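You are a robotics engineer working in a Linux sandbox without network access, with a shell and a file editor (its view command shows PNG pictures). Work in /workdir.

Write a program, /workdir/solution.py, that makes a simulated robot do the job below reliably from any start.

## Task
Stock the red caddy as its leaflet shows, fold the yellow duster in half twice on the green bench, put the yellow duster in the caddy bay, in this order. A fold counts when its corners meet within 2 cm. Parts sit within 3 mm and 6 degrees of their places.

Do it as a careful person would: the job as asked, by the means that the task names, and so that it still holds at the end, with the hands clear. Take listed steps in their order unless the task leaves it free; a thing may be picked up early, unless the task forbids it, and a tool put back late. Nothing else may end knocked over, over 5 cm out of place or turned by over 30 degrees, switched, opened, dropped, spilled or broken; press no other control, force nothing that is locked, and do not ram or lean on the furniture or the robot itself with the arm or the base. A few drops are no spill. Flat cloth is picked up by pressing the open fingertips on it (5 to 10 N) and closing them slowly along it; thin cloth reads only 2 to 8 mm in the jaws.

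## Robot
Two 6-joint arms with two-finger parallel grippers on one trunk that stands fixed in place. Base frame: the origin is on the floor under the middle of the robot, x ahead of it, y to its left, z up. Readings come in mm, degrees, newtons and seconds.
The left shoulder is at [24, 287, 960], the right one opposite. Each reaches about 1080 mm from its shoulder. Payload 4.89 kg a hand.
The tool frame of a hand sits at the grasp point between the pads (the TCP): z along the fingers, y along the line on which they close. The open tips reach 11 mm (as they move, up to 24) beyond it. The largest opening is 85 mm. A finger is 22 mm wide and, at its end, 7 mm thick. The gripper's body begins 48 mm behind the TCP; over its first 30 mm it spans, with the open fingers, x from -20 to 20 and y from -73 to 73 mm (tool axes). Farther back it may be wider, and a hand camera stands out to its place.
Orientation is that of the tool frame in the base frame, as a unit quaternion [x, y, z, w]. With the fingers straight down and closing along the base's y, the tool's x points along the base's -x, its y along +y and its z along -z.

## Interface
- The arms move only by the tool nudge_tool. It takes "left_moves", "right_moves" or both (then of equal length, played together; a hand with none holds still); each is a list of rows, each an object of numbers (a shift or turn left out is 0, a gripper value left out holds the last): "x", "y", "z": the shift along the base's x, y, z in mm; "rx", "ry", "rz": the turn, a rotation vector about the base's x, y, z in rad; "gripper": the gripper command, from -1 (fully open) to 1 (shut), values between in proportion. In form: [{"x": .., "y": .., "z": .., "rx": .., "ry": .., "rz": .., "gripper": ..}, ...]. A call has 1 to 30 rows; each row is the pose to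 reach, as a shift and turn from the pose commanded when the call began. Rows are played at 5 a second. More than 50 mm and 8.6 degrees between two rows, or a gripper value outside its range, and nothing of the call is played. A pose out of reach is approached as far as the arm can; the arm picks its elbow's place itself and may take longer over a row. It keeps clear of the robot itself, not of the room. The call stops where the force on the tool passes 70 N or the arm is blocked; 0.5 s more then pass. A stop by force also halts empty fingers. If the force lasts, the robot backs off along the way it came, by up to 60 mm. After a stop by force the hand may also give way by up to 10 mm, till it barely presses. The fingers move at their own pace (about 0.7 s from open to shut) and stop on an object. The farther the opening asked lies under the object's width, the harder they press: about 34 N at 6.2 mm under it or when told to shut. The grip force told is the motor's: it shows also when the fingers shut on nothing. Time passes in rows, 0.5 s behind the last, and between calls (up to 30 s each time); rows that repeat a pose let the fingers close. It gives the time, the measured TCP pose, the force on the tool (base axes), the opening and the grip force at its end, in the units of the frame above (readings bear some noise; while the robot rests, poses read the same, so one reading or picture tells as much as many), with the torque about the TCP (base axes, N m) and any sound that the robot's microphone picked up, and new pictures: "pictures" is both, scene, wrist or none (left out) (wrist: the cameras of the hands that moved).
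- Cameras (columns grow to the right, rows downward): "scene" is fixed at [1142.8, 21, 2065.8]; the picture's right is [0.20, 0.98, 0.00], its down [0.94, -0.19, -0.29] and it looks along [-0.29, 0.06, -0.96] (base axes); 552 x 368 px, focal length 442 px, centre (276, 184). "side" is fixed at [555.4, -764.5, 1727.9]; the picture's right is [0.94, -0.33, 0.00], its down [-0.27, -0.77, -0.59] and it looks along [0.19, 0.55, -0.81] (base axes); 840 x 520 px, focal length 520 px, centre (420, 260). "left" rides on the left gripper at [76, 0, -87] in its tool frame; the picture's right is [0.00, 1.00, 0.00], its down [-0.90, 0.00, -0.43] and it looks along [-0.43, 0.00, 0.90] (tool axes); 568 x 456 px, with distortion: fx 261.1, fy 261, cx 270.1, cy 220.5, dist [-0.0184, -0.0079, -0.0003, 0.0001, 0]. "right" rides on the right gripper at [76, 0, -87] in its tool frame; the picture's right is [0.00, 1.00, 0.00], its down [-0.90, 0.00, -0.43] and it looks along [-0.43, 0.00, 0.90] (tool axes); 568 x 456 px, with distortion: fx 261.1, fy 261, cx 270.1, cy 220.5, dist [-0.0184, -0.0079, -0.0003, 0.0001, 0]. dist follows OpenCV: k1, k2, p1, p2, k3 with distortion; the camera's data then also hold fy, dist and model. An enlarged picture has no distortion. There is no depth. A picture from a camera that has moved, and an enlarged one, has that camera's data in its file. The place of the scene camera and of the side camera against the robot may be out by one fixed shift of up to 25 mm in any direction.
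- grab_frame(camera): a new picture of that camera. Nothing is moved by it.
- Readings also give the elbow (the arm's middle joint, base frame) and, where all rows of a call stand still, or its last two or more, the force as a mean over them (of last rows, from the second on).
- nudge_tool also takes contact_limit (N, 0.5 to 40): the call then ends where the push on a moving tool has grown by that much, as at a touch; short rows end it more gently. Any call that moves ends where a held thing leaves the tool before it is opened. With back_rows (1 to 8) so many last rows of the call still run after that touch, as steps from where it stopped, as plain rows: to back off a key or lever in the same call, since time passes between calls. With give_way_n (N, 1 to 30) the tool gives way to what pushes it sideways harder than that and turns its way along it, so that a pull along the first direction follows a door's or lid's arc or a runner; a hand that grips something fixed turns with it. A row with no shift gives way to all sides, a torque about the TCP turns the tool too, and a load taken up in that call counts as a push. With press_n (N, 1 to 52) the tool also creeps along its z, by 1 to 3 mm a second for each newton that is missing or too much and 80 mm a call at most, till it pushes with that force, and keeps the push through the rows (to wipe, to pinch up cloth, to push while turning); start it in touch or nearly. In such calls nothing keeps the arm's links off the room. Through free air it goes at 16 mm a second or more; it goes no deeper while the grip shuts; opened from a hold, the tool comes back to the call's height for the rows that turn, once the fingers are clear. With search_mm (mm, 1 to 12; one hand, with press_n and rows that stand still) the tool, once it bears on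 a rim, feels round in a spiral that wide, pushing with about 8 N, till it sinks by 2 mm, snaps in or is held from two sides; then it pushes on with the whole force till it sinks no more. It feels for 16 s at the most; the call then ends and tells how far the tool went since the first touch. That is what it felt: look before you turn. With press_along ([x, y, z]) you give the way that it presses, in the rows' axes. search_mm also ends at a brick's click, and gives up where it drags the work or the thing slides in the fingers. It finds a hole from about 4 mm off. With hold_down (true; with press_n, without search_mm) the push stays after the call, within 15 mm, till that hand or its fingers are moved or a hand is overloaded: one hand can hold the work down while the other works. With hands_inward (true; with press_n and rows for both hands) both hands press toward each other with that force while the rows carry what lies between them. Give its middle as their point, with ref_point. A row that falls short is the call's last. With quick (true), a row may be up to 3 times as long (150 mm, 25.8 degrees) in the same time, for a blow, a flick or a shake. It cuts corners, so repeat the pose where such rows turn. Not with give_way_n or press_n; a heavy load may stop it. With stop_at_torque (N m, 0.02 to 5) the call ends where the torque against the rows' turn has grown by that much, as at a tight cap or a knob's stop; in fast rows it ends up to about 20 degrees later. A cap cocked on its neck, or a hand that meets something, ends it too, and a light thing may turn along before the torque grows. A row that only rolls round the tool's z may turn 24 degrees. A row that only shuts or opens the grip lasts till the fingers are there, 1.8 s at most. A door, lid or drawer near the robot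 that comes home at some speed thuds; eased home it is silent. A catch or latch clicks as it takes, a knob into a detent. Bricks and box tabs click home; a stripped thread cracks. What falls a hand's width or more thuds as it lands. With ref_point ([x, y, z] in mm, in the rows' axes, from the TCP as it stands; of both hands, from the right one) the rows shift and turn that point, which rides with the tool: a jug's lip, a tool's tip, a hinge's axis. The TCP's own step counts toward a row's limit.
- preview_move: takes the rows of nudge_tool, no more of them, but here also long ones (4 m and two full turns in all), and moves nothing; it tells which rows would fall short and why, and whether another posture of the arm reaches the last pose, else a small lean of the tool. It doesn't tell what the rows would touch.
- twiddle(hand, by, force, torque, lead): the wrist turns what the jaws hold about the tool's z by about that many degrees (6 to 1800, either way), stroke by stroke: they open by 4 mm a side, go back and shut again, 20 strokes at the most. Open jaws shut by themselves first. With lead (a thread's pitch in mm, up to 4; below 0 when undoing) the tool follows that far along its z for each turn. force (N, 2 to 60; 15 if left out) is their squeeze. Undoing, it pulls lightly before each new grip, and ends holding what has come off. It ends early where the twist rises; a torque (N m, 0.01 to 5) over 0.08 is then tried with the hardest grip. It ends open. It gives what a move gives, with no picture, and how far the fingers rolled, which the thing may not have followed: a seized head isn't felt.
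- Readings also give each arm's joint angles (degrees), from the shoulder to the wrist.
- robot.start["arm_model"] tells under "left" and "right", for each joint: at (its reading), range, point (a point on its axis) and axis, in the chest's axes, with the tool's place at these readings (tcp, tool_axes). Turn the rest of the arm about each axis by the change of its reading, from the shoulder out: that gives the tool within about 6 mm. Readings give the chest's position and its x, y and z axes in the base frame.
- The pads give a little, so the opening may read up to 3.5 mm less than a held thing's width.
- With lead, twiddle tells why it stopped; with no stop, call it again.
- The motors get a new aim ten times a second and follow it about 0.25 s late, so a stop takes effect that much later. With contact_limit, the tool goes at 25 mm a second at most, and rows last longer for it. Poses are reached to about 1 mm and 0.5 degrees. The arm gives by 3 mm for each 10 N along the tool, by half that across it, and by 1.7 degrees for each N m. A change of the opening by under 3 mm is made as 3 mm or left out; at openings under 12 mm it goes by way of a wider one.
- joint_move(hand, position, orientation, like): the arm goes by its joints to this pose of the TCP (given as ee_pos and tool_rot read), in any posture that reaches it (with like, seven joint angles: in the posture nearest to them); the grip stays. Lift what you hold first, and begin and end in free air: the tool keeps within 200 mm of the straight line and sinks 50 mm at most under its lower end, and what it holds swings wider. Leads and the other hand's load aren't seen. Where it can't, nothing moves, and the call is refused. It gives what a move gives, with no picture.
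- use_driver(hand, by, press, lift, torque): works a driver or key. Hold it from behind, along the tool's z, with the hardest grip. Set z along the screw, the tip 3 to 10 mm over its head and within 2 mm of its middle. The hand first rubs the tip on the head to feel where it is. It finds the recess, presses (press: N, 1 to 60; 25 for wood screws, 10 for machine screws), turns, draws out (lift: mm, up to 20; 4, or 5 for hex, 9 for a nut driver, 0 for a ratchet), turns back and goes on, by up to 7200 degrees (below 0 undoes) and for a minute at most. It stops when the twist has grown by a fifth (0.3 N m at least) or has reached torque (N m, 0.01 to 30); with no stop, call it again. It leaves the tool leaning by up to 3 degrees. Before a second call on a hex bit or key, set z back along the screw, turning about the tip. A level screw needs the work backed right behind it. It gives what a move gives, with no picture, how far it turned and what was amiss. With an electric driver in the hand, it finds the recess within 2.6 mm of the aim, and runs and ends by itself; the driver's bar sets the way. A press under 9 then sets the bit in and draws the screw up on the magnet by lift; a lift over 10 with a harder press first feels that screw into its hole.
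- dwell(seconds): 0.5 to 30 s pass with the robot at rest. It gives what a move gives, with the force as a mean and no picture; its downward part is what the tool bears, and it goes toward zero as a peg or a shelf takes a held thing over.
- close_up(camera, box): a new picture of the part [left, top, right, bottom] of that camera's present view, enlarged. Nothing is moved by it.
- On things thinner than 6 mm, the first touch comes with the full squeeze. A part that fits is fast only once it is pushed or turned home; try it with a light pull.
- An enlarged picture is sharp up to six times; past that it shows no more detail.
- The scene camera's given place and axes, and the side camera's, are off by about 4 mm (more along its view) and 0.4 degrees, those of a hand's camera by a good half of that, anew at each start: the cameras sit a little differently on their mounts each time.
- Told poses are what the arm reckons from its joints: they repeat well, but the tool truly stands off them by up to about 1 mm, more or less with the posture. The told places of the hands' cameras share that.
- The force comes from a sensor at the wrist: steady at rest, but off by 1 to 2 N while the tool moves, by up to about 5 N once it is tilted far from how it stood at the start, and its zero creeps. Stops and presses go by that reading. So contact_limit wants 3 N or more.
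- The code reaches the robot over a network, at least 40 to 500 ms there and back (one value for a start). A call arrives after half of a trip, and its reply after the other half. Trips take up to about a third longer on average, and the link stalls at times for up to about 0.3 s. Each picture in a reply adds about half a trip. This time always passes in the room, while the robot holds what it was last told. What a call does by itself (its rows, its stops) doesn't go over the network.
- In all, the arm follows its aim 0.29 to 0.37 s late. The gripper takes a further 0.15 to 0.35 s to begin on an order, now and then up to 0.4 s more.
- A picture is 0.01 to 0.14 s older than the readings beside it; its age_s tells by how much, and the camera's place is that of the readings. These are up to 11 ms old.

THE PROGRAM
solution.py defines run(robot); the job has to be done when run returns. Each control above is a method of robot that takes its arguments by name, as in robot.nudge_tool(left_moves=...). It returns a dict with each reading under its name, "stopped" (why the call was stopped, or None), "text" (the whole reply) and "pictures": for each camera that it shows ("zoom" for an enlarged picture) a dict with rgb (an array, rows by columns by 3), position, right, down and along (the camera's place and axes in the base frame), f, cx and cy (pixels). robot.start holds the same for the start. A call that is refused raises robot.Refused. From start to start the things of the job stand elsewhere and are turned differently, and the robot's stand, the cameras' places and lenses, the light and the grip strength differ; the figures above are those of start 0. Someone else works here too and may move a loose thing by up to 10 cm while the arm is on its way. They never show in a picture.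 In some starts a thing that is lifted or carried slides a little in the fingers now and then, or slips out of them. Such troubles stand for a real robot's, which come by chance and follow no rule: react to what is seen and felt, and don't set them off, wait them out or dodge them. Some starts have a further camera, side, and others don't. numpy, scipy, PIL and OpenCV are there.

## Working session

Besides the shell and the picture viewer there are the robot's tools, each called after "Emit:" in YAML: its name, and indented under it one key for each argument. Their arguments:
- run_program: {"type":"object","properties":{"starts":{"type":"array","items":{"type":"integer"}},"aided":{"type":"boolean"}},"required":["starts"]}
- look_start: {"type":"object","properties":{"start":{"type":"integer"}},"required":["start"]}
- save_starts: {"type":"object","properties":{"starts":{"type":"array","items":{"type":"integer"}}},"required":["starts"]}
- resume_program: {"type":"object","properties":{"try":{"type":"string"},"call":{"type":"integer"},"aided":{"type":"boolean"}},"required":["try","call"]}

Start 0 reads:
clock: 0.0
left_ee_pos: [540.4, 149.5, 1081.3]
left_tool_rot: [0.0, 1.0, 0.0, 0.0]
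left_force: [0.0, 0.0, 0.0]
left_wrist_torque: [0.0, 0.0, 0.0]
left_grip_width: 85.3
left_grip_force: 0.0
left_joint angles: [15.3, 6.4, 0.0, 92.3, 98.6, 90.0, 15.3]
left_elbow: [104.0, 401.1, 1381.9]
right_ee_pos: [511.1, -308.1, 1055.0]
right_tool_rot: [0.0, 1.0, 0.0, 0.0]
right_force: [0.0, 0.0, 0.0]
right_wrist_torque: [0.0, 0.0, 0.0]
right_grip_width: 85.3
right_grip_force: 0.0
right_joint angles: [-2.8, -5.0, 0.0, 107.8, 102.7, 90.0, -2.8]
right_elbow: [23.0, -411.0, 1383.0]
chest position: [0.1, 0.1, 959.9]
chest axes: [[1.0, 0.0, 0.0], [0.0, 1.0, 0.0], [0.0, 0.0, 1.0]]
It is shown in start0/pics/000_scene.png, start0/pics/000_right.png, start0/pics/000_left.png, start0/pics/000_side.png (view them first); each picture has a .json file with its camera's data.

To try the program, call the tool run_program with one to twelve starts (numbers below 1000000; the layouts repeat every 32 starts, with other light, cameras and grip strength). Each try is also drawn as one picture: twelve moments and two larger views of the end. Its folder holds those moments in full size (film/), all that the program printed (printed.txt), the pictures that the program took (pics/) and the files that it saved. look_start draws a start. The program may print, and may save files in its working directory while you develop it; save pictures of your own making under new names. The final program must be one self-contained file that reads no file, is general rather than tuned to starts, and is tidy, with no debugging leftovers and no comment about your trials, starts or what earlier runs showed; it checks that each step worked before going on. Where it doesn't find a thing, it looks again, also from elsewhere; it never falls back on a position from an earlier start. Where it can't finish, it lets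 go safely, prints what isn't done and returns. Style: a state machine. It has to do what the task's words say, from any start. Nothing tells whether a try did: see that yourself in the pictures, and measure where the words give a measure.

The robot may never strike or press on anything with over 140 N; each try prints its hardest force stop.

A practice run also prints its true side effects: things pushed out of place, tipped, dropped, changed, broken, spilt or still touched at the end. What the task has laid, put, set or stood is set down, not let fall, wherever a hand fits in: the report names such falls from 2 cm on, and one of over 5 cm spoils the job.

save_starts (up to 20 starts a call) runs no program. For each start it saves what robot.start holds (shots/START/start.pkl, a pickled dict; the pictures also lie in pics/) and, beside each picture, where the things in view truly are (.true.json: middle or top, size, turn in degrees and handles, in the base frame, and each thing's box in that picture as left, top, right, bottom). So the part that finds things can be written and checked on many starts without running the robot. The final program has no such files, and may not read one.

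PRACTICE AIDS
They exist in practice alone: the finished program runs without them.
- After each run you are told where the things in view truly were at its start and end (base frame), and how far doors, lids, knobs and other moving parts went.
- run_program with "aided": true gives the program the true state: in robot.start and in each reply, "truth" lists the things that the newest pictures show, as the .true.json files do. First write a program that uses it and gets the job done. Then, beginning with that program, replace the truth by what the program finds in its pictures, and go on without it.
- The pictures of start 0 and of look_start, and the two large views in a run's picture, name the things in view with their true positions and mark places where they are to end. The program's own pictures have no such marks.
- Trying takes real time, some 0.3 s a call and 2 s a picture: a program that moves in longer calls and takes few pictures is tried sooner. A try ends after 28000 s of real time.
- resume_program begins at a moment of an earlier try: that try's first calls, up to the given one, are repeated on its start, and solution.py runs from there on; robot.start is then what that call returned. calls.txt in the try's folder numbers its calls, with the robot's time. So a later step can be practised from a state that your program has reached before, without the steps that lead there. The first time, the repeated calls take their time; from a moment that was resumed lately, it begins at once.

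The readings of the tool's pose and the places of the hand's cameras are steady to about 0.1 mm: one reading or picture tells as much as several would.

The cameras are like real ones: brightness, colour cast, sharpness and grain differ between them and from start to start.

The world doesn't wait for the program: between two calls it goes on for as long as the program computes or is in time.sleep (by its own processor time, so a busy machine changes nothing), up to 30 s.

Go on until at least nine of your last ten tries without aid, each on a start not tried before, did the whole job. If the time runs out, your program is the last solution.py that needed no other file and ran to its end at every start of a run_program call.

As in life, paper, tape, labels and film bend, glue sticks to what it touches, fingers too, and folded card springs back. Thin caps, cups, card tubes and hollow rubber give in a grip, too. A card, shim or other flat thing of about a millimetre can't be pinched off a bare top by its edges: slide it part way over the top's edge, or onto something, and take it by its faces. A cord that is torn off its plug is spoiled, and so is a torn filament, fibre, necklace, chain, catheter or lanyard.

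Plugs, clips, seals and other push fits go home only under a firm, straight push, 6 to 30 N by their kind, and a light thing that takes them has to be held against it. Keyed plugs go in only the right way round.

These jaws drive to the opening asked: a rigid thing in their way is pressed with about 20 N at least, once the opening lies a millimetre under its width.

```bash
cd /workdir; ls -laR . | head -60; nproc; free -g; python3 -c "import cv2, scipy, numpy; print(cv2.__version__, scipy.__version__, numpy.__version__)"
```

```text
.:
total 16
drwxr-xr-x  4 agent agent 4096 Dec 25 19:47 .
drwxr-xr-x 22 root  root  4096 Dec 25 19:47 ..
drwxr-xr-x  2 agent agent 4096 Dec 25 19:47 pics
drwxr-xr-x  3 agent agent 4096 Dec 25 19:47 start0

./pics:
total 8
drwxr-xr-x 2 agent agent 4096 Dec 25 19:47 .
drwxr-xr-x 4 agent agent 4096 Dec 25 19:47 ..

./start0:
total 12
drwxr-xr-x 3 agent agent 4096 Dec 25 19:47 .
drwxr-xr-x 4 agent agent 4096 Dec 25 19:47 ..
drwxr-xr-x 2 agent agent 4096 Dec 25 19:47 pics

./start0/pics:
total 1440
drwxr-xr-x 2 agent agent   4096 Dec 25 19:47 .
drwxr-xr-x 3 agent agent   4096 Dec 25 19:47 ..
-rw-r--r-- 1 agent agent    274 Jan  1  1970 000_left.json
-rw-r--r-- 1 agent agent 286427 Jan  1  1970 000_left.png
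-rw-r--r-- 1 agent agent    276 Jan  1  1970 000_right.json
-rw-r--r-- 1 agent agent 356685 Jan  1  1970 000_right.png
-rw-r--r-- 1 agent agent    195 Jan  1  1970 000_scene.json
-rw-r--r-- 1 agent agent 295776 Jan  1  1970 000_scene.png
-rw-r--r-- 1 agent agent    197 Jan  1  1970 000_side.json
-rw-r--r-- 1 agent agent 501801 Jan  1  1970 000_side.png
2
               total        used        free      shared  buff/cache   available
Mem:               3           0           3           0           0           3
Swap:              0           0           0
4.12.0 1.16.1 2.3.5
```

View /workdir/start0/pics/000_scene.png

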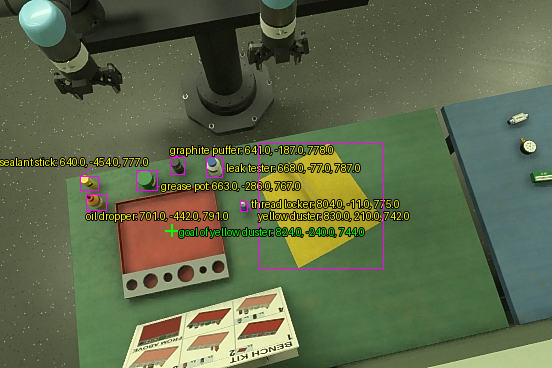

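View /workdir/start0/pics/000_side.png

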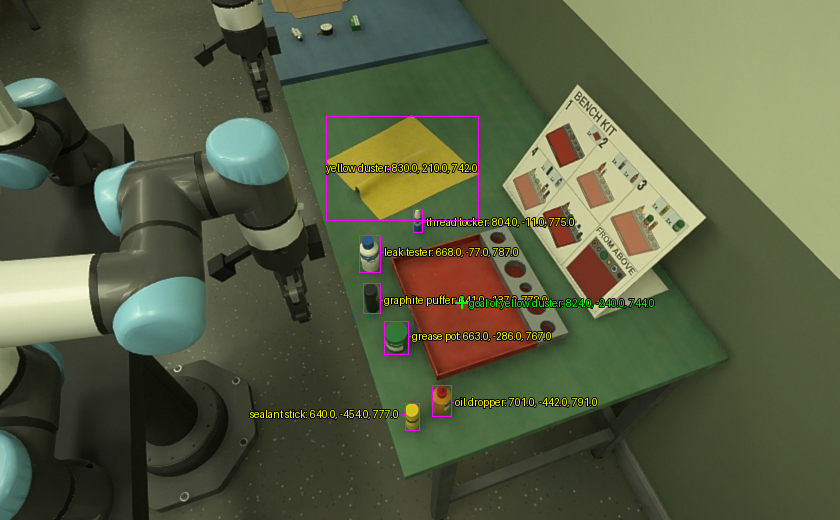

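View /workdir/start0/pics/000_left.png

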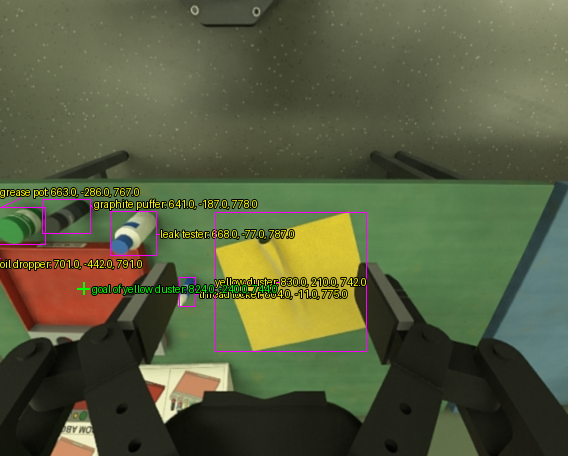

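View /workdir/start0/pics/000_right.png

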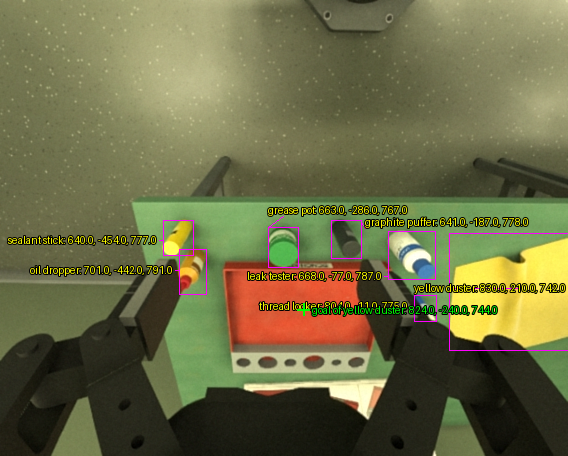

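Emit:
save_starts:
  starts: [0,1,2,3,4,5,6,7,8,9,10,11,12,13,14,15]

```text
shots/0: start.pkl, pics/000_scene.true.json, pics/000_right.true.json, pics/000_left.true.json, pics/000_side.true.json
shots/1: start.pkl, pics/000_scene.true.json, pics/000_right.true.json, pics/000_left.true.json, pics/000_side.true.json
shots/2: start.pkl, pics/000_scene.true.json, pics/000_right.true.json, pics/000_left.true.json, pics/000_side.true.json
shots/3: start.pkl, pics/000_scene.true.json, pics/000_right.true.json, pics/000_left.true.json, pics/000_side.true.json
shots/4: start.pkl, pics/000_scene.true.json, pics/000_right.true.json, pics/000_left.true.json, pics/000_side.true.json
shots/5: start.pkl, pics/000_scene.true.json, pics/000_right.true.json, pics/000_left.true.json, pics/000_side.true.json
shots/6: start.pkl, pics/000_scene.true.json, pics/000_right.true.json, pics/000_left.true.json, pics/000_side.true.json
shots/7: start.pkl, pics/000_scene.true.json, pics/000_right.true.json, pics/000_left.true.json, pics/000_side.true.json
shots/8: start.pkl, pics/000_scene.true.json, pics/000_right.true.json, pics/000_left.true.json, pics/000_side.true.json
shots/9: start.pkl, pics/000_scene.true.json, pics/000_right.true.json, pics/000_left.true.json, pics/000_side.true.json
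shots/10: start.pkl, pics/000_scene.true.json, pics/000_right.true.json, pics/000_left.true.json, pics/000_side.true.json
shots/11: start.pkl, pics/000_scene.true.json, pics/000_right.true.json, pics/000_left.true.json, pics/000_side.true.json
shots/12: start.pkl, pics/000_scene.true.json, pics/000_right.true.json, pics/000_left.true.json, pics/000_side.true.json
shots/13: start.pkl, pics/000_scene.true.json, pics/000_right.true.json, pics/000_left.true.json, pics/000_side.true.json
shots/14: start.pkl, pics/000_scene.true.json, pics/000_right.true.json, pics/000_left.true.json, pics/000_side.true.json
shots/15: start.pkl, pics/000_scene.true.json, pics/000_right.true.json, pics/000_left.true.json, pics/000_side.true.json
```

```bash
cd /workdir; cat start0/pics/*.json; ls -R shots | head -40
```

```text
{"position": [464.7, 148.7, 1169.4], "right": [0.0002, 1.0, -0.0006], "down": [0.9023, 0.0001, 0.4312], "along": [0.4312, -0.0006, -0.9023], "f": 261.1, "cx": 270.1, "cy": 220.5, "fy": 261.0, "dist": [-0.0184, -0.0079, -0.0003, 0.0001, 0], "model": "radial", "age_s": 0.068}{"position": [435.5, -308.0, 1142.4], "right": [0.0004, 1.0, -0.0005], "down": [0.9022, -0.0002, 0.4313], "along": [0.4313, -0.0006, -0.9022], "f": 261.1, "cx": 270.1, "cy": 220.5, "fy": 261.0, "dist": [-0.0184, -0.0079, -0.0003, 0.0001, 0], "model": "radial", "age_s": 0.065}{"position": [1142.8, 21.0, 2065.8], "right": [0.1987, 0.9801, 0.0], "down": [0.9375, -0.1901, -0.2915], "along": [-0.2857, 0.0579, -0.9566], "f": 441.6, "cx": 276.0, "cy": 184.0, "age_s": 0.074}{"position": [555.4, -764.5, 1727.9], "right": [0.9448, -0.3278, 0.0], "down": [-0.2658, -0.7661, -0.5852], "along": [0.1918, 0.5528, -0.8109], "f": 520.1, "cx": 420.0, "cy": 260.0, "age_s": 0.096}shots:
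0
1
10
11
12
13
14
15
2
3
4
5
6
7
8
9

shots/0:
pics
start.pkl

shots/0/pics:
000_left.json
000_left.png
000_left.true.json
000_right.json
000_right.png
000_right.true.json
000_scene.json
000_scene.png
000_scene.true.json
000_side.json
000_side.png
000_side.true.json

shots/1:
pics
start.pkl
```

Emit:
save_starts:
  starts: [16,17,18,19]

```text
shots/16: start.pkl, pics/000_scene.true.json, pics/000_right.true.json, pics/000_left.true.json, pics/000_side.true.json
shots/17: start.pkl, pics/000_scene.true.json, pics/000_right.true.json, pics/000_left.true.json, pics/000_side.true.json
shots/18: start.pkl, pics/000_scene.true.json, pics/000_right.true.json, pics/000_left.true.json, pics/000_side.true.json
shots/19: start.pkl, pics/000_scene.true.json, pics/000_right.true.json, pics/000_left.true.json, pics/000_side.true.json
```

```bash
cd /workdir; cat shots/0/pics/000_scene.true.json; echo; python3 -c "
import pickle
d=pickle.load(open('shots/0/start.pkl','rb'))
for k,v in d.items():
    if k=='pictures':
        for c,p in v.items(): print(c,{a:(b if a!='rgb' else b.shape) for a,b in p.items()})
    else: print(k,repr(v))
"
```

```text
{"time_s": 0.0, "things": [{"name": "oil dropper", "centre": [701.0, -442.0, 791.0], "size": [34.0, 34.0, 102.0], "yaw": 124.0, "tilt": 0, "foot_top_z": [740.0, 842.0], "box": [86, 194, 106, 210]}, {"name": "thread locker", "centre": [804.0, -11.0, 775.0], "size": [19.0, 19.0, 70.0], "yaw": -23.0, "tilt": 0, "foot_top_z": [740.0, 810.0], "box": [240, 201, 247, 211]}, {"name": "grease pot", "centre": [663.0, -286.0, 767.0], "size": [48.0, 48.0, 55.0], "yaw": -109.0, "tilt": 0, "foot_top_z": [740.0, 795.0], "box": [136, 170, 157, 190]}, {"name": "sealant stick", "centre": [640.0, -454.0, 777.0], "size": [24.0, 24.0, 75.0], "yaw": 31.0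, "tilt": 0, "foot_top_z": [740.0, 815.0], "box": [80, 176, 98, 190]}, {"name": "leak tester", "centre": [668.0, -77.0, 787.0], "size": [40.0, 40.0, 94.0], "yaw": -7.0, "tilt": 0, "foot_top_z": [740.0, 834.0], "box": [206, 157, 222, 177]}, {"name": "graphite puffer", "centre": [641.0, -187.0, 778.0], "size": [29.0, 29.0, 76.0], "yaw": 154.0, "tilt": 0, "foot_top_z": [740.0, 816.0], "box": [170, 157, 184, 174]}, {"name": "yellow duster", "centre": [830.0, 210.0, 742.0], "corners": [[727.0, 46.0, 741.0], [1013.0, 112.0, 741.0], [927.0, 395.0, 741.0], [649.0, 293.0, 741.0]], "top_z": 770.0, "own_corners": [[649.0, 293.0, 741.0], [727.0, 46.0, 741.0], [1013.0, 112.0, 741.0], [927.0, 395.0, 741.0]], "lies_open": 0.94, "box": [258, 143, 383, 268]}, {"name": "green bench", "top": [946.0, 60.0, 740.0], "size": [1180.0, 680.0], "yaw": -90.0}, {"name": "caddy bay", "top": [824.0, -240.0, 744.0], "size": [292.0, 213.0], "yaw": -90.0}]}
stopped None
text 'clock: 0.0\nleft_ee_pos: [540.4, 149.5, 1081.3]\nleft_tool_rot: [0.0, 1.0, 0.0, 0.0]\nleft_force: [0.0, 0.0, 0.0]\nleft_wrist_torque: [0.0, 0.0, 0.0]\nleft_grip_width: 85.3\nleft_grip_force: 0.0\nleft_joint angles: [15.3, 6.4, 0.0, 92.3, 98.6, 90.0, 15.3]\nleft_elbow: [104.0, 401.1, 1381.9]\nright_ee_pos: [511.1, -308.1, 1055.0]\nright_tool_rot: [0.0, 1.0, 0.0, 0.0]\nright_force: [0.0, 0.0, 0.0]\nright_wrist_torque: [0.0, 0.0, 0.0]\nright_grip_width: 85.3\nright_grip_force: 0.0\nright_joint angles: [-2.8, -5.0, 0.0, 107.8, 102.7, 90.0, -2.8]\nright_elbow: [23.0, -411.0, 1383.0]\nchest position: [0.1, 0.1, 959.9]\nchest axes: [[1.0, 0.0, 0.0], [0.0, 1.0, 0.0], [0.0, 0.0, 1.0]]'
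clock 0.0
left_ee_pos [540.4, 149.5, 1081.3]
left_tool_rot [0.0, 1.0, 0.0, 0.0]
left_force [0.0, 0.0, 0.0]
left_wrist_torque [0.0, 0.0, 0.0]
left_grip_width 85.3
left_grip_force 0.0
left_joint angles [15.3, 6.4, 0.0, 92.3, 98.6, 90.0, 15.3]
left_elbow [104.0, 401.1, 1381.9]
right_ee_pos [511.1, -308.1, 1055.0]
right_tool_rot [0.0, 1.0, 0.0, 0.0]
right_force [0.0, 0.0, 0.0]
right_wrist_torque [0.0, 0.0, 0.0]
right_grip_width 85.3
right_grip_force 0.0
right_joint angles [-2.8, -5.0, 0.0, 107.8, 102.7, 90.0, -2.8]
right_elbow [23.0, -411.0, 1383.0]
chest position [0.1, 0.1, 959.9]
chest axes [[1.0, 0.0, 0.0], [0.0, 1.0, 0.0], [0.0, 0.0, 1.0]]
scene {'position': array([1142.8,   21. , 2065.8]), 'right': array([0.1987, 0.9801, 0.    ]), 'down': array([ 0.9375, -0.1901, -0.2915]), 'along': array([-0.2857,  0.0579, -0.9566]), 'f': 441.6, 'cx': 276.0, 'cy': 184.0, 'age_s': 0.074, 'rgb': (368, 552, 3)}
right {'position': array([ 435.5, -308. , 1142.4]), 'right': array([ 4.e-04,  1.e+00, -5.e-04]), 'down': array([ 9.022e-01, -2.000e-04,  4.313e-01]), 'along': array([ 4.313e-01, -6.000e-04, -9.022e-01]), 'f': 261.1, 'cx': 270.1, 'cy': 220.5, 'fy': 261.0, 'dist': array([-0.0184, -0.0079, -0.0003,  0.0001,  0.    ]), 'model': 'radial', 'age_s': 0.065, 'rgb': (456, 568, 3)}
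left {'position': array([ 464.7,  148.7, 1169.4]), 'right': array([ 2.e-04,  1.e+00, -6.e-04]), 'down': array([9.023e-01, 1.000e-04, 4.312e-01]), 'along': array([ 4.312e-01, -6.000e-04, -9.023e-01]), 'f': 261.1, 'cx': 270.1, 'cy': 220.5, 'fy': 261.0, 'dist': array([-0.0184, -0.0079, -0.0003,  0.0001,  0.    ]), 'model': 'radial', 'age_s': 0.068, 'rgb': (456, 568, 3)}
side {'position': array([ 555.4, -764.5, 1727.9]), 'right': array([ 0.9448, -0.3278,  0.    ]), 'down': array([-0.2658, -0.7661, -0.5852]), 'along': array([ 0.1918,  0.5528, -0.8109]), 'f': 520.1, 'cx': 420.0, 'cy': 260.0, 'age_s': 0.096, 'rgb': (520, 840, 3)}
arm_model {'left': {'at': [15.32, 6.37, 0.0, 92.27, 98.64, 89.99, 15.35], 'range': [[-170.0, 170.0], [-95.0, 112.0], [0.0, 0.0], [2.0, 164.0], [-66.0, 273.0], [-170.0, 170.0], [-175.0, 175.0]], 'point': [[60.0, 420.0, 0.0], [23.5, 286.9, 0.0], [23.5, 286.9, 0.0], [103.6, 400.8, 422.4], [477.4, 298.4, 363.5], [443.9, 175.9, 363.5], [540.3, 149.5, 263.5]], 'axis': [[0.0, 0.0, -1.0], [0.2642, 0.9645, 0.0], [0.0, 0.0, 0.0], [0.2642, 0.9645, 0.0], [-0.2642, -0.9645, 0.0], [0.9645, -0.2642, 0.0], [0.0, 0.0002, 1.0]], 'slides': [False, False, False, False, False, False, False], 'tcp': [540.3, 149.5, 121.4], 'tool_axes': [[-1.0, -0.0006, 0.0], [-0.0006, 1.0, -0.0002], [0.0, -0.0002, -1.0]]}, 'right': {'at': [-2.82, -5.05, 0.0, 107.78, 102.73, 90.0, -2.84], 'range': [[-170.0, 170.0], [-95.0, 112.0], [0.0, 0.0], [2.0, 164.0], [-66.0, 273.0], [-170.0, 170.0], [-175.0, 175.0]], 'point': [[60.0, -420.0, 0.0], [66.8, -282.2, 0.0], [66.8, -282.2, 0.0], [23.0, -411.2, 423.4], [404.9, -430.0, 337.0], [411.1, -303.1, 337.0], [511.0, -308.0, 237.0]], 'axis': [[0.0, 0.0, 1.0], [0.0491, 0.9988, 0.0], [0.0, 0.0, 0.0], [0.0491, 0.9988, 0.0], [-0.0491, -0.9988, 0.0], [-0.9988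, 0.0491, 0.0], [0.0, 0.0, -1.0]], 'slides': [False, False, False, False, False, False, False], 'tcp': [511.0, -308.0, 94.9], 'tool_axes': [[-1.0, -0.0003, 0.0], [-0.0003, 1.0, 0.0], [0.0, 0.0, -1.0]]}}
```

Emit:
save_starts:
  starts: [20,21]

```text
shots/20: start.pkl, pics/000_scene.true.json, pics/000_right.true.json, pics/000_left.true.json, pics/000_side.true.json
shots/21: start.pkl, pics/000_scene.true.json, pics/000_right.true.json, pics/000_left.true.json, pics/000_side.true.json
```

```bash
cd /workdir; cat > /tmp/m.py <<'E'
import pickle, cv2, numpy as np, json,sys
def mont(ims,cols):
    h=max(i.shape[0] for i in ims); w=max(i.shape[1] for i in ims)
    rows=(len(ims)+cols-1)//cols
    o=np.zeros((rows*h,cols*w,3),np.uint8)
    for k,i in enumerate(ims):
        o[k//cols*h:k//cols*h+i.shape[0],k%cols*w:k%cols*w+i.shape[1]]=i
    return o
for j,r in enumerate([range(0,12),range(12,20)]):
    ims=[]
    for s in r:
        d=pickle.load(open(f'shots/{s}/start.pkl','rb'))
        i=d['scene']['rgb'][...,::-1].copy(); cv2.putText(i,str(s),(5,25),0,0.9,(0,0,255),2); ims.append(i)
    cv2.imwrite(f'/tmp/m{j}.png',mont(ims,3))
for s in range(20):
    d=pickle.load(open(f'shots/{s}/start.pkl','rb'))
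    t=json.load(open(f'shots/{s}/pics/000_scene.true.json'))
    print(s,d['left_ee_pos'],d['right_ee_pos'],d['scene']['position'],d['scene']['f'],d['chest position'])
    for x in t['things']:
        print('   ',x['name'],x.get('centre',x.get('top')),x.get('size'),x.get('yaw'),x.get('corners',''),x.get('top_z',''))
E
python3 /tmp/m.py | head -130
```

```text
Traceback (most recent call last):
  File "/tmp/m.py", line 13, in <module>
    i=d['scene']['rgb'][...,::-1].copy(); cv2.putText(i,str(s),(5,25),0,0.9,(0,0,255),2); ims.append(i)
      ~^^^^^^^^^
KeyError: 'scene'
```

```bash
cd /workdir; sed -i "s/d\['scene'\]/d['pictures']['scene']/g" /tmp/m.py; python3 /tmp/m.py | head -130
```

```text
0 [540.4, 149.5, 1081.3] [511.1, -308.1, 1055.0] [1142.8   21.  2065.8] 441.6 [0.1, 0.1, 959.9]
    oil dropper [701.0, -442.0, 791.0] [34.0, 34.0, 102.0] 124.0  
    thread locker [804.0, -11.0, 775.0] [19.0, 19.0, 70.0] -23.0  
    grease pot [663.0, -286.0, 767.0] [48.0, 48.0, 55.0] -109.0  
    sealant stick [640.0, -454.0, 777.0] [24.0, 24.0, 75.0] 31.0  
    leak tester [668.0, -77.0, 787.0] [40.0, 40.0, 94.0] -7.0  
    graphite puffer [641.0, -187.0, 778.0] [29.0, 29.0, 76.0] 154.0  
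    yellow duster [830.0, 210.0, 742.0] None None [[727.0, 46.0, 741.0], [1013.0, 112.0, 741.0], [927.0, 395.0, 741.0], [649.0, 293.0, 741.0]] 770.0
    green bench [946.0, 60.0, 740.0] [1180.0, 680.0] -90.0  
    caddy bay [824.0, -240.0, 744.0] [292.0, 213.0] -90.0  
1 [554.2, 83.7, 1056.1] [566.5, -331.5, 1048.8] [ 761.9  188.7 2090.9] 448.2 [-0.2, -0.0, 960.1]
    oil dropper [651.0, -362.0, 791.0] [34.0, 34.0, 102.0] 179.0  
    thread locker [700.0, -503.0, 775.0] [19.0, 19.0, 70.0] -95.0  
    grease pot [637.0, -296.0, 767.0] [48.0, 48.0, 55.0] 36.0  
    sealant stick [646.0, -193.0, 777.0] [24.0, 24.0, 75.0] -109.0  
    leak tester [667.0, -126.0, 787.0] [40.0, 40.0, 94.0] -121.0  
    graphite puffer [781.0, -60.0, 778.0] [29.0, 29.0, 76.0] 75.0  
    yellow duster [806.0, 171.0, 742.0] None None [[697.0, 11.0, 741.0], [986.0, 66.0, 741.0], [909.0, 352.0, 741.0], [628.0, 260.0, 741.0]] 770.0
    green bench [946.0, 10.0, 740.0] [1180.0, 680.0] -90.0  
    caddy bay [824.0, -290.0, 744.0] [292.0, 213.0] -90.0  
    red caddy [856.0, -290.0, 753.0] [300.0, 286.0, 26.0] -90.0  
2 [567.1, 180.1, 1081.2] [556.3, -340.8, 998.3] [ 932.9 -142.  2088.7] 403.8 [-0.0, 0.1, 960.0]
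    oil dropper [720.0, -308.0, 791.0] [34.0, 34.0, 102.0] -61.0  
    thread locker [712.0, -116.0, 775.0] [19.0, 19.0, 70.0] -91.0  
    grease pot [701.0, -195.0, 767.0] [48.0, 48.0, 55.0] 133.0  
    sealant stick [733.0, -504.0, 777.0] [24.0, 24.0, 75.0] 154.0  
    leak tester [870.0, -1.0, 787.0] [40.0, 40.0, 94.0] -119.0  
    graphite puffer [718.0, -50.0, 778.0] [29.0, 29.0, 76.0] 112.0  
    yellow duster [850.0, 214.0, 742.0] None None [[719.0, 71.0, 741.0], [1013.0, 85.0, 741.0], [978.0, 378.0, 741.0], [687.0, 328.0, 741.0]] 770.0
    green bench [996.0, 60.0, 740.0] [1180.0, 680.0] -90.0  
    caddy bay [874.0, -240.0, 744.0] [292.0, 213.0] -90.0  
3 [513.4, 224.9, 1077.8] [634.8, -379.2, 986.3] [ 382.6   68.3 2016.7] 468.3 [0.0, -0.2, 959.9]
    oil dropper [745.0, -437.0, 791.0] [34.0, 34.0, 102.0] 178.0  
    thread locker [623.0, -201.0, 775.0] [19.0, 19.0, 70.0] 165.0  
    grease pot [823.0, -419.0, 767.0] [48.0, 48.0, 55.0] 32.0  
    sealant stick [644.0, -258.0, 777.0] [24.0, 24.0, 75.0] -150.0  
    leak tester [686.0, 4.0, 787.0] [40.0, 40.0, 94.0] -146.0  
    graphite puffer [644.0, -83.0, 778.0] [29.0, 29.0, 76.0] 92.0  
    yellow duster [808.0, 284.0, 742.0] None None [[908.0, 101.0, 741.0], [990.0, 386.0, 741.0], [701.0, 452.0, 741.0], [632.0, 202.0, 741.0]] 770.0
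    green bench [946.0, 110.0, 740.0] [1180.0, 680.0] -90.0  
    caddy bay [824.0, -190.0, 744.0] [292.0, 213.0] -90.0  
    red caddy [856.0, -190.0, 753.0] [300.0, 286.0, 26.0] -90.0  
4 [675.1, 291.4, 1002.4] [547.5, -298.5, 1007.6] [ 486.2  105.5 2042.7] 478.5 [0.0, 0.1, 960.0]
    oil dropper [673.0, -289.0, 791.0] [34.0, 34.0, 102.0] 71.0  
    thread locker [796.0, -369.0, 775.0] [19.0, 19.0, 70.0] -170.0  
    grease pot [704.0, -138.0, 767.0] [48.0, 48.0, 55.0] -17.0  
    sealant stick [854.0, 1.0, 777.0] [24.0, 24.0, 75.0] 85.0  
    leak tester [703.0, 3.0, 787.0] [40.0, 40.0, 94.0] -143.0  
    graphite puffer [726.0, -65.0, 778.0] [29.0, 29.0, 76.0] 83.0  
    yellow duster [851.0, 280.0, 742.0] None None [[954.0, 99.0, 741.0], [1031.0, 384.0, 741.0], [742.0, 446.0, 741.0], [676.0, 196.0, 741.0]] 770.0
    green bench [996.0, 110.0, 740.0] [1180.0, 680.0] -90.0  
    caddy bay [874.0, -190.0, 744.0] [292.0, 213.0] -90.0  
5 [567.1, 281.6, 1063.7] [600.3, -290.5, 1065.2] [ 521.7  153.7 2065.1] 420.1 [0.1, -0.1, 959.9]
    oil dropper [749.0, -392.0, 791.0] [34.0, 34.0, 102.0] -178.0  
    thread locker [720.0, 49.0, 775.0] [19.0, 19.0, 70.0] 45.0  
    grease pot [648.0, -108.0, 767.0] [48.0, 48.0, 55.0] 66.0  
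    sealant stick [665.0, -302.0, 777.0] [24.0, 24.0, 75.0] 109.0  
    leak tester [657.0, 36.0, 787.0] [40.0, 40.0, 94.0] -143.0  
    graphite puffer [830.0, 49.0, 778.0] [29.0, 29.0, 76.0] 88.0  
    yellow duster [832.0, 316.0, 742.0] None None [[721.0, 157.0, 741.0], [1011.0, 209.0, 741.0], [937.0, 495.0, 741.0], [655.0, 407.0, 741.0]] 770.0
    green bench [946.0, 160.0, 740.0] [1180.0, 680.0] -90.0  
    caddy bay [823.0, -140.0, 744.0] [292.0, 213.0] -90.0  
6 [616.4, 160.8, 983.2] [586.3, -334.4, 996.8] [ 462.7  215.7 2042.1] 400.0 [0.1, 0.1, 960.0]
    oil dropper [774.0, -410.0, 791.0] [34.0, 34.0, 102.0] 138.0  
    thread locker [624.0, -311.0, 775.0] [19.0, 19.0, 70.0] -6.0  
    grease pot [644.0, -390.0, 767.0] [48.0, 48.0, 55.0] -153.0  
    sealant stick [649.0, -188.0, 777.0] [24.0, 24.0, 75.0] -80.0  
    leak tester [663.0, -128.0, 787.0] [40.0, 40.0, 94.0] -118.0  
    graphite puffer [645.0, -11.0, 778.0] [29.0, 29.0, 76.0] 109.0  
    yellow duster [830.0, 257.0, 742.0] None None [[970.0, 103.0, 741.0], [983.0, 398.0, 741.0], [687.0, 395.0, 741.0], [678.0, 136.0, 741.0]] 770.0
    green bench [946.0, 110.0, 740.0] [1180.0, 680.0] -90.0  
    caddy bay [823.0, -190.0, 744.0] [292.0, 213.0] -90.0  
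    red caddy [856.0, -190.0, 753.0] [300.0, 286.0, 26.0] -90.0  
7 [648.3, 244.6, 985.0] [503.1, -247.0, 1046.9] [ 680.6  326.8 2076.7] 433.1 [0.1, 0.1, 959.9]
    oil dropper [682.0, -394.0, 791.0] [34.0, 34.0, 102.0] 53.0  
    thread locker [803.0, -400.0, 775.0] [19.0, 19.0, 70.0] -12.0  
    grease pot [644.0, -156.0, 767.0] [48.0, 48.0, 55.0] -156.0  
    sealant stick [668.0, -246.0, 777.0] [24.0, 24.0, 75.0] -62.0  
    leak tester [710.0, 5.0, 787.0] [40.0, 40.0, 94.0] -36.0  
    graphite puffer [632.0, -39.0, 778.0] [29.0, 29.0, 76.0] 117.0  
    yellow duster [828.0, 277.0, 742.0] None None [[690.0, 140.0, 741.0], [984.0, 139.0, 741.0], [964.0, 434.0, 741.0], [671.0, 399.0, 741.0]] 770.0
    green bench [946.0, 110.0, 740.0] [1180.0, 680.0] -90.0  
    caddy bay [823.0, -190.0, 744.0] [292.0, 213.0] -90.0  
8 [555.7, 221.8, 1025.0] [677.3, -388.9, 987.7] [ 443.2   24.8 2039.3] 438.5 [0.0, -0.1, 960.1]
    oil dropper [656.0, -161.0, 791.0] [34.0, 34.0, 102.0] 121.0  
    thread locker [698.0, -36.0, 775.0] [19.0, 19.0, 70.0] 41.0  
    grease pot [687.0, -466.0, 767.0] [48.0, 48.0, 55.0] -90.0  
    sealant stick [767.0, -35.0, 777.0] [24.0, 24.0, 75.0] 159.0  
    leak tester [640.0, -66.0, 787.0] [40.0, 40.0, 94.0] -16.0  
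    graphite puffer [661.0, -321.0, 778.0] [29.0, 29.0, 76.0] 147.0  
    yellow duster [822.0, 217.0, 742.0] None None [[729.0, 47.0, 741.0], [1011.0, 130.0, 741.0], [907.0, 407.0, 741.0], [636.0, 289.0, 741.0]] 770.0
    green bench [946.0, 60.0, 740.0] [1180.0, 680.0] -90.0  
    caddy bay [824.0, -240.0, 744.0] [292.0, 213.0] -90.0  
    red caddy [856.0, -240.0, 753.0] [300.0, 286.0, 26.0] -90.0  
9 [624.2, 195.2, 1004.6] [548.1, -274.5, 985.1] [ 518.4  256.8 2053.4] 417.2 [-0.1, -0.0, 959.8]
    oil dropper [663.0, -163.0, 791.0] [34.0, 34.0, 102.0] -117.0  
    thread locker [701.0, 5.0, 775.0] [19.0, 19.0, 70.0] -47.0  
    grease pot [683.0, -392.0, 767.0] [48.0, 48.0, 55.0] 40.0  
    sealant stick [630.0, -218.0, 777.0] [24.0, 24.0, 75.0] 84.0  
    leak tester [667.0, -97.0, 787.0] [40.0, 40.0, 94.0] -88.0  
    graphite puffer [864.0, 41.0, 778.0] [29.0, 29.0, 76.0] -63.0  
    yellow duster [856.0, 213.0, 742.0] None None [[713.0, 82.0, 741.0], [1007.0, 69.0, 741.0], [998.0, 365.0, 741.0], [704.0, 341.0, 741.0]] 770.0
    green bench [946.0, 110.0, 740.0] [1180.0, 680.0] -90.0  
    caddy bay [823.0, -190.0, 744.0] [292.0, 213.0] -90.0  
    red caddy [856.0, -190.0, 753.0] [300.0, 286.0, 26.0] -90.0  
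10 [543.5, 363.8, 1010.2] [548.9, -114.3, 1068.3] [ 721.1  110.3 2097.5] 279.4 [-0.0, 0.1, 959.8]
    oil dropper [650.0, -168.0, 791.0] [34.0, 34.0, 102.0] -102.0  
    thread locker [719.0, 102.0, 775.0] [19.0, 19.0, 70.0] 103.0  
    grease pot [650.0, -72.0, 767.0] [48.0, 48.0, 55.0] -100.0  
    sealant stick [773.0, -341.0, 777.0] [24.0, 24.0, 75.0] -165.0  
    leak tester [641.0, 123.0, 787.0] [40.0, 40.0, 94.0] -80.0  
    graphite puffer [811.0, 146.0, 778.0] [29.0, 29.0, 76.0] 82.0  
    yellow duster [804.0, 351.0, 742.0] None None [[708.0, 182.0, 741.0], [992.0, 260.0, 741.0], [893.0, 539.0, 741.0], [620.0, 426.0, 741.0]] 770.0
    green bench [946.0, 210.0, 740.0] [1180.0, 680.0] -90.0  
    caddy bay [823.0, -90.0, 744.0] [292.0, 213.0] -90.0  
11 [707.9, 246.8, 992.4] [730.9, -330.9, 981.6] [ 506.1  421.3 2029.6] 389.5 [-0.0, -0.0, 960.0]
    oil dropper [605.0, -408.0, 791.0] [34.0, 34.0, 102.0] -19.0  
    thread locker [670.0, -238.0, 775.0] [19.0, 19.0, 70.0] 4.0  
    grease pot [655.0, -124.0, 767.0] [48.0, 48.0, 55.0] -74.0  
    sealant stick [821.0, -413.0, 777.0] [24.0, 24.0, 75.0] -82.0  
    leak tester [856.0, 55.0, 787.0] [40.0, 40.0, 94.0] -13.0  
    graphite puffer [638.0, -3.0, 778.0] [29.0, 29.0, 76.0] 104.0  
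    yellow duster [805.0, 256.0, 742.0] None None [[696.0, 95.0, 741.0], [985.0, 151.0, 741.0], [908.0, 437.0, 741.0], [627.0, 345.0, 741.0]] 770.0
    green bench [946.0, 110.0, 740.0] [1180.0, 680.0] -90.0  
    caddy bay [823.0, -190.0, 744.0] [292.0, 213.0] -90.0  
    red caddy [856.0, -190.0, 753.0] [300.0, 286.0, 26.0] -90.0  
    caddy leaflet [1141.0, -252.0, 873.0] [420.0, 193.0, 265.0] -98.0  
12 [521.6, 205.5, 1081.2] [510.7, -230.5, 1083.7] [ 528.6   18.8 2063.1] 373.3 [0.0, -0.2, 959.9]
    oil dropper [723.0, -447.0, 791.0] [34.0, 34.0, 102.0] 35.0  
    thread locker [789.0, -9.0, 775.0] [19.0, 19.0, 70.0] -115.0  
```

View /tmp/m0.png

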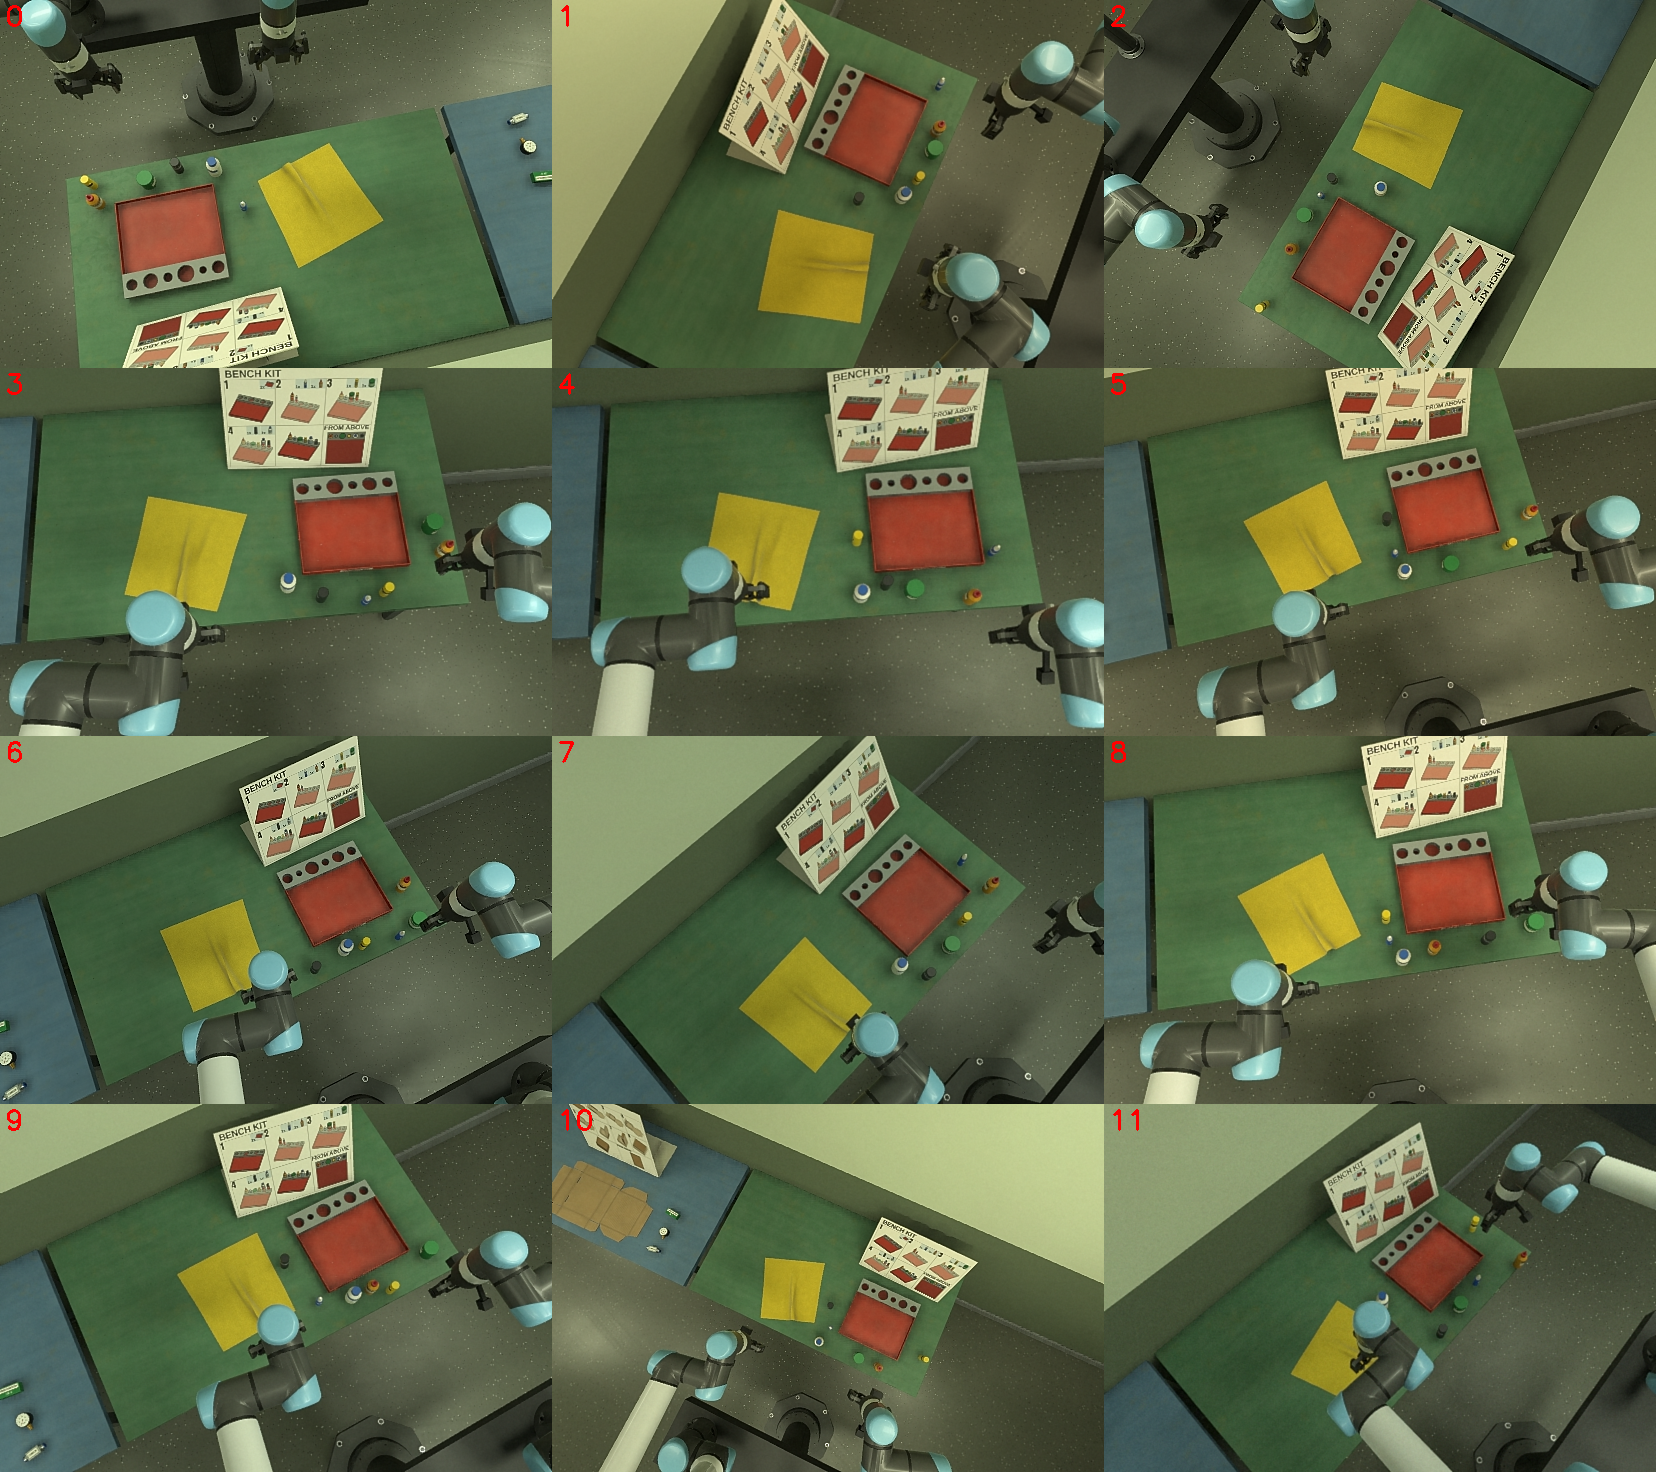

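```bash
cd /workdir; cat > solution.py <<'E'
import numpy as np, cv2
def run(robot):
    print([m for m in dir(robot) if not m.startswith('_')])
    p=robot.start['pictures']['scene']
    r=robot.close_up(camera='scene',box=[210,0,390,110])
    print(r['text']); print({k:(v if k!='rgb' else v.shape) for k,v in r['pictures']['zoom'].items()})
    r=robot.close_up(camera='scene',box=[280,95,420,215])
    print({k:(v if k!='rgb' else v.shape) for k,v in r['pictures']['zoom'].items()})
    # right hand to look at the leaflet
    p0=np.array(robot.start['right_ee_pos'])
    tgt=np.array([850,-240,1010.])
    rows=[]
    for i in range(1,11):
        d=(tgt-p0)*i/10
        rows.append(dict(x=d[0],y=d[1],z=d[2],ry=-0.5*i/10))
    r=robot.preview_move(right_moves=rows); print(r['text']); print(r.keys())
    r=robot.nudge_tool(right_moves=rows,pictures='both'); print(r['text']); print(r.keys())
    for box in ([100,50,470,350],[150,100,300,220],[270,100,420,220]):
        r=robot.close_up(camera='right',box=box)
        print({k:(v if k!='rgb' else v.shape) for k,v in r['pictures']['zoom'].items()})
E
```

```text
(no output)
```

Emit:
run_program:
  starts: [3]
  aided: true

```text
start 3: the program ran to its end; ended at 4 s after 7 calls; force stops 0; side effects: none; picture: runs/004_start3/film.png
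truly, at the start (base frame, mm): oil dropper middle [745.0, -437.0, 791.0], turned 178.0 degrees; thread locker middle [623.0, -201.0, 775.0], turned 165.0 degrees; grease pot middle [823.0, -419.0, 767.0], turned 32.0 degrees; sealant stick middle [644.0, -258.0, 777.0], turned -150.0 degrees; leak tester middle [686.0, 4.0, 787.0], turned -146.0 degrees; graphite puffer middle [644.0, -83.0, 778.0], turned 92.0 degrees; yellow duster middle [808.0, 284.0, 742.0], its own corners [[701.0, 452.0, 741.0], [632.0, 202.0, 741.0], [908.0, 101.0, 741.0], [990.0, 386.0, 741.0]], 94% lying open; green bench top [946.0, 110.0, 740.0], turned -90.0 degrees; caddy bay top [824.0, -190.0, 744.0], turned -90.0 degrees; red caddy middle [856.0, -190.0, 753.0], turned -90.0 degrees
truly, at the end (base frame, mm): oil dropper middle [745.0, -437.0, 791.0], turned 178.0 degrees; thread locker middle [623.0, -201.0, 775.0], turned 165.0 degrees; grease pot middle [823.0, -419.0, 767.0], turned 32.0 degrees; sealant stick middle [644.0, -258.0, 777.0], turned -150.0 degrees; leak tester middle [686.0, 4.0, 787.0], turned -146.0 degrees; graphite puffer middle [644.0, -83.0, 778.0], turned 92.0 degrees; yellow duster middle [808.0, 284.0, 742.0], its own corners [[701.0, 452.0, 741.0], [632.0, 202.0, 741.0], [908.0, 101.0, 741.0], [990.0, 386.0, 741.0]], 94% lying open; green bench top [946.0, 110.0, 740.0], turned -90.0 degrees; caddy bay top [824.0, -190.0, 744.0], turned -90.0 degrees; red caddy middle [856.0, -190.0, 753.0], turned -90.0 degrees; caddy leaflet middle [1140.0, -68.0, 873.0], turned -94.0 degrees
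-0.9963,  0.    ]), 'down': array([-0.9496,  0.0817, -0.3027]), 'along': array([ 0.3016, -0.0259, -0.9531]), 'f': 1436.1, 'cx': 202.4, 'cy': 564.3, 'age_s': 0.05, 'rgb': (368, 552, 3)}
{'position': array([ 382.6,   68.3, 2016.7]), 'right': array([-0.0857, -0.9963,  0.    ]), 'down': array([-0.9496,  0.0817, -0.3027]), 'along': array([ 0.3016, -0.0259, -0.9531]), 'f': 1436.1, 'cx': 49.1, 'cy': 272.9, 'age_s': 0.05, 'rgb': (368, 552, 3)}
every row is in reach
dict_keys(['stopped', 'text', 'every row is in reach', 'truth', 'pictures'])
clock: 3.2
left_ee_pos: [513.3, 224.8, 1077.8]
left_tool_rot: [0.0, 1.0, 0.0, 0.0]
left_force: [-0.1, 0.1, -0.1]
left_wrist_torque: [0.0, -0.02, 0.0]
left_grip_width: 85.1
left_grip_force: 0.0
left_joint angles: [7.5, -1.5, 0.0, 101.1, 99.5, 90.0, 7.5]
left_elbow: [47.9, 414.8, 1385.1]
right_ee_pos: [850.7, -239.6, 1010.3]
right_tool_rot: [0.002, 0.969, 0.001, 0.247]
right_force: [-0.2, -3.3, 0.6]
right_wrist_torque: [0.45, -0.02, 0.27]
right_grip_width: 85.1
right_grip_force: 0.1
right_joint angles: [3.9, 33.1, 0.0, 78.0, 139.6, 91.8, 3.7]
right_elbow: [290.9, -397.0, 1315.8]
right joints allow a turn about the tool's z of: [170.0, -170.0]
chest position: [0.0, -0.2, 959.9]
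chest axes: [[1.0, 0.0001, 0.0], [-0.0001, 1.0, 0.0], [0.0, 0.0, 1.0]]
dict_keys(['stopped', 'text', 'clock', 'left_ee_pos', 'left_tool_rot', 'left_force', 'left_wrist_torque', 'left_grip_width', 'left_grip_force', 'left_joint angles', 'left_elbow', 'right_ee_pos', 'right_tool_rot', 'right_force', 'right_wrist_torque', 'right_grip_width', 'right_grip_force', 'right_joint angles', 'right_elbow', "right joints allow a turn about the tool's z of", 'chest position', 'chest axes', 'truth', 'pictures'])
{'position': array([ 742.8, -239.8, 1050.5]), 'right': array([0.0041, 1.    , 0.004 ]), 'down': array([ 0.5868, -0.0056,  0.8097]), 'along': array([ 0.8097, -0.0009, -0.5869]), 'f': 384.1, 'cx': 260.6, 'cy': 258.1, 'age_s': 0.021, 'rgb': (453, 568, 3)}
{'position': array([ 742.4, -239.7, 1050.5]), 'right': array([0.0041, 1.    , 0.0049]), 'down': array([ 0.5871, -0.0063,  0.8096]), 'along': array([ 8.096e-01, -5.000e-04, -5.871e-01]), 'f': 976.8, 'cx': 454.5, 'cy': 454.8, 'age_s': 0.02, 'rgb': (453, 568, 3)}
{'position': array([ 742.4, -239.7, 1050.5]), 'right': array([0.0041, 1.    , 0.0049]), 'down': array([ 0.587 , -0.0063,  0.8096]), 'along': array([ 8.096e-01, -5.000e-04, -5.870e-01]), 'f': 973.7, 'cx': 1.1, 'cy': 454.8, 'age_s': 0.019, 'rgb': (453, 568, 3)}
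```

```bash
cd /workdir; ls runs/004_start3 runs/004_start3/*/; head -c 1500 runs/004_start3/printed.txt; cat runs/004_start3/calls.txt
```

```text
runs/004_start3:
calls.txt
film
film.png
pics
printed.txt
solution.py

runs/004_start3/film/:
00_0s.png
01_0s.png
02_0s.png
03_3s.png
04_3s.png
05_3s.png
06_3s.png
07_3s.png
08_3s.png
09_4s.png
10_4s.png
11_4s.png

runs/004_start3/pics/:
000_left.json
000_left.png
000_right.json
000_right.png
000_scene.json
000_scene.png
000_side.json
000_side.png
001_zoom.json
001_zoom.png
002_zoom.json
002_zoom.png
004_right.json
004_right.png
004_scene.json
004_scene.png
005_zoom.json
005_zoom.png
006_zoom.json
006_zoom.png
007_zoom.json
007_zoom.png
['Refused', 'start']
3.07 times; it has an f, cx and cy of its own
{'position': array([ 382.6,   68.3, 2016.7]), 'right': array([-0.0857, -0.9963,  0.    ]), 'down': array([-0.9496,  0.0817, -0.3027]), 'along': array([ 0.3016, -0.0259, -0.9531]), 'f': 1436.1, 'cx': 202.4, 'cy': 564.3, 'age_s': 0.05, 'rgb': (368, 552, 3)}
{'position': array([ 382.6,   68.3, 2016.7]), 'right': array([-0.0857, -0.9963,  0.    ]), 'down': array([-0.9496,  0.0817, -0.3027]), 'along': array([ 0.3016, -0.0259, -0.9531]), 'f': 1436.1, 'cx': 49.1, 'cy': 272.9, 'age_s': 0.05, 'rgb': (368, 552, 3)}
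every row is in reach
dict_keys(['stopped', 'text', 'every row is in reach', 'truth', 'pictures'])
clock: 3.2
left_ee_pos: [513.3, 224.8, 1077.8]
left_tool_rot: [0.0, 1.0, 0.0, 0.0]
left_force: [-0.1, 0.1, -0.1]
left_wrist_torque: [0.0, -0.02, 0.0]
left_grip_width: 85.1
left_grip_force: 0.0
left_joint angles: [7.5, -1.5, 0.0, 101.1, 99.5, 90.0, 7.5]
left_elbow: [47.9, 414.8, 1385.1]
right_ee_pos: [850.7, -239.6, 1010.3]
right_tool_rot: [0.002, 0.969, 0.001, 0.247]
right_force: [-0.2, -3.3, 0.6]
right_wrist_torque: [0.45, -0.02, 0.27]
right_grip_width: 85.1
right_grip_force: 0.1
right_joint angles: [3.9, 33.1, 0.0, 78.0, 139.6, 91.8, 3.7]
right_elbow: [290.9, -397.0, 1315.8]
right joints allow a turn about the tool's z of: [170.0, -170.0]
chest position: [0.0, -0.2, 959.9]
chest axes: [[1.0, 0.0001, 0.0], [-0.0001, 1.0, 0.0], [0.0, 0.0, 1.0]]
dict_keys(['stopped', 'text', 'clock', 'left_ee_pos', 'left_tool_rot1 0.1 s close_up
2 0.3 s close_up
3 0.5 s preview_move
4 3.2 s nudge_tool
5 3.5 s close_up
6 3.7 s close_up
7 3.9 s close_up
```

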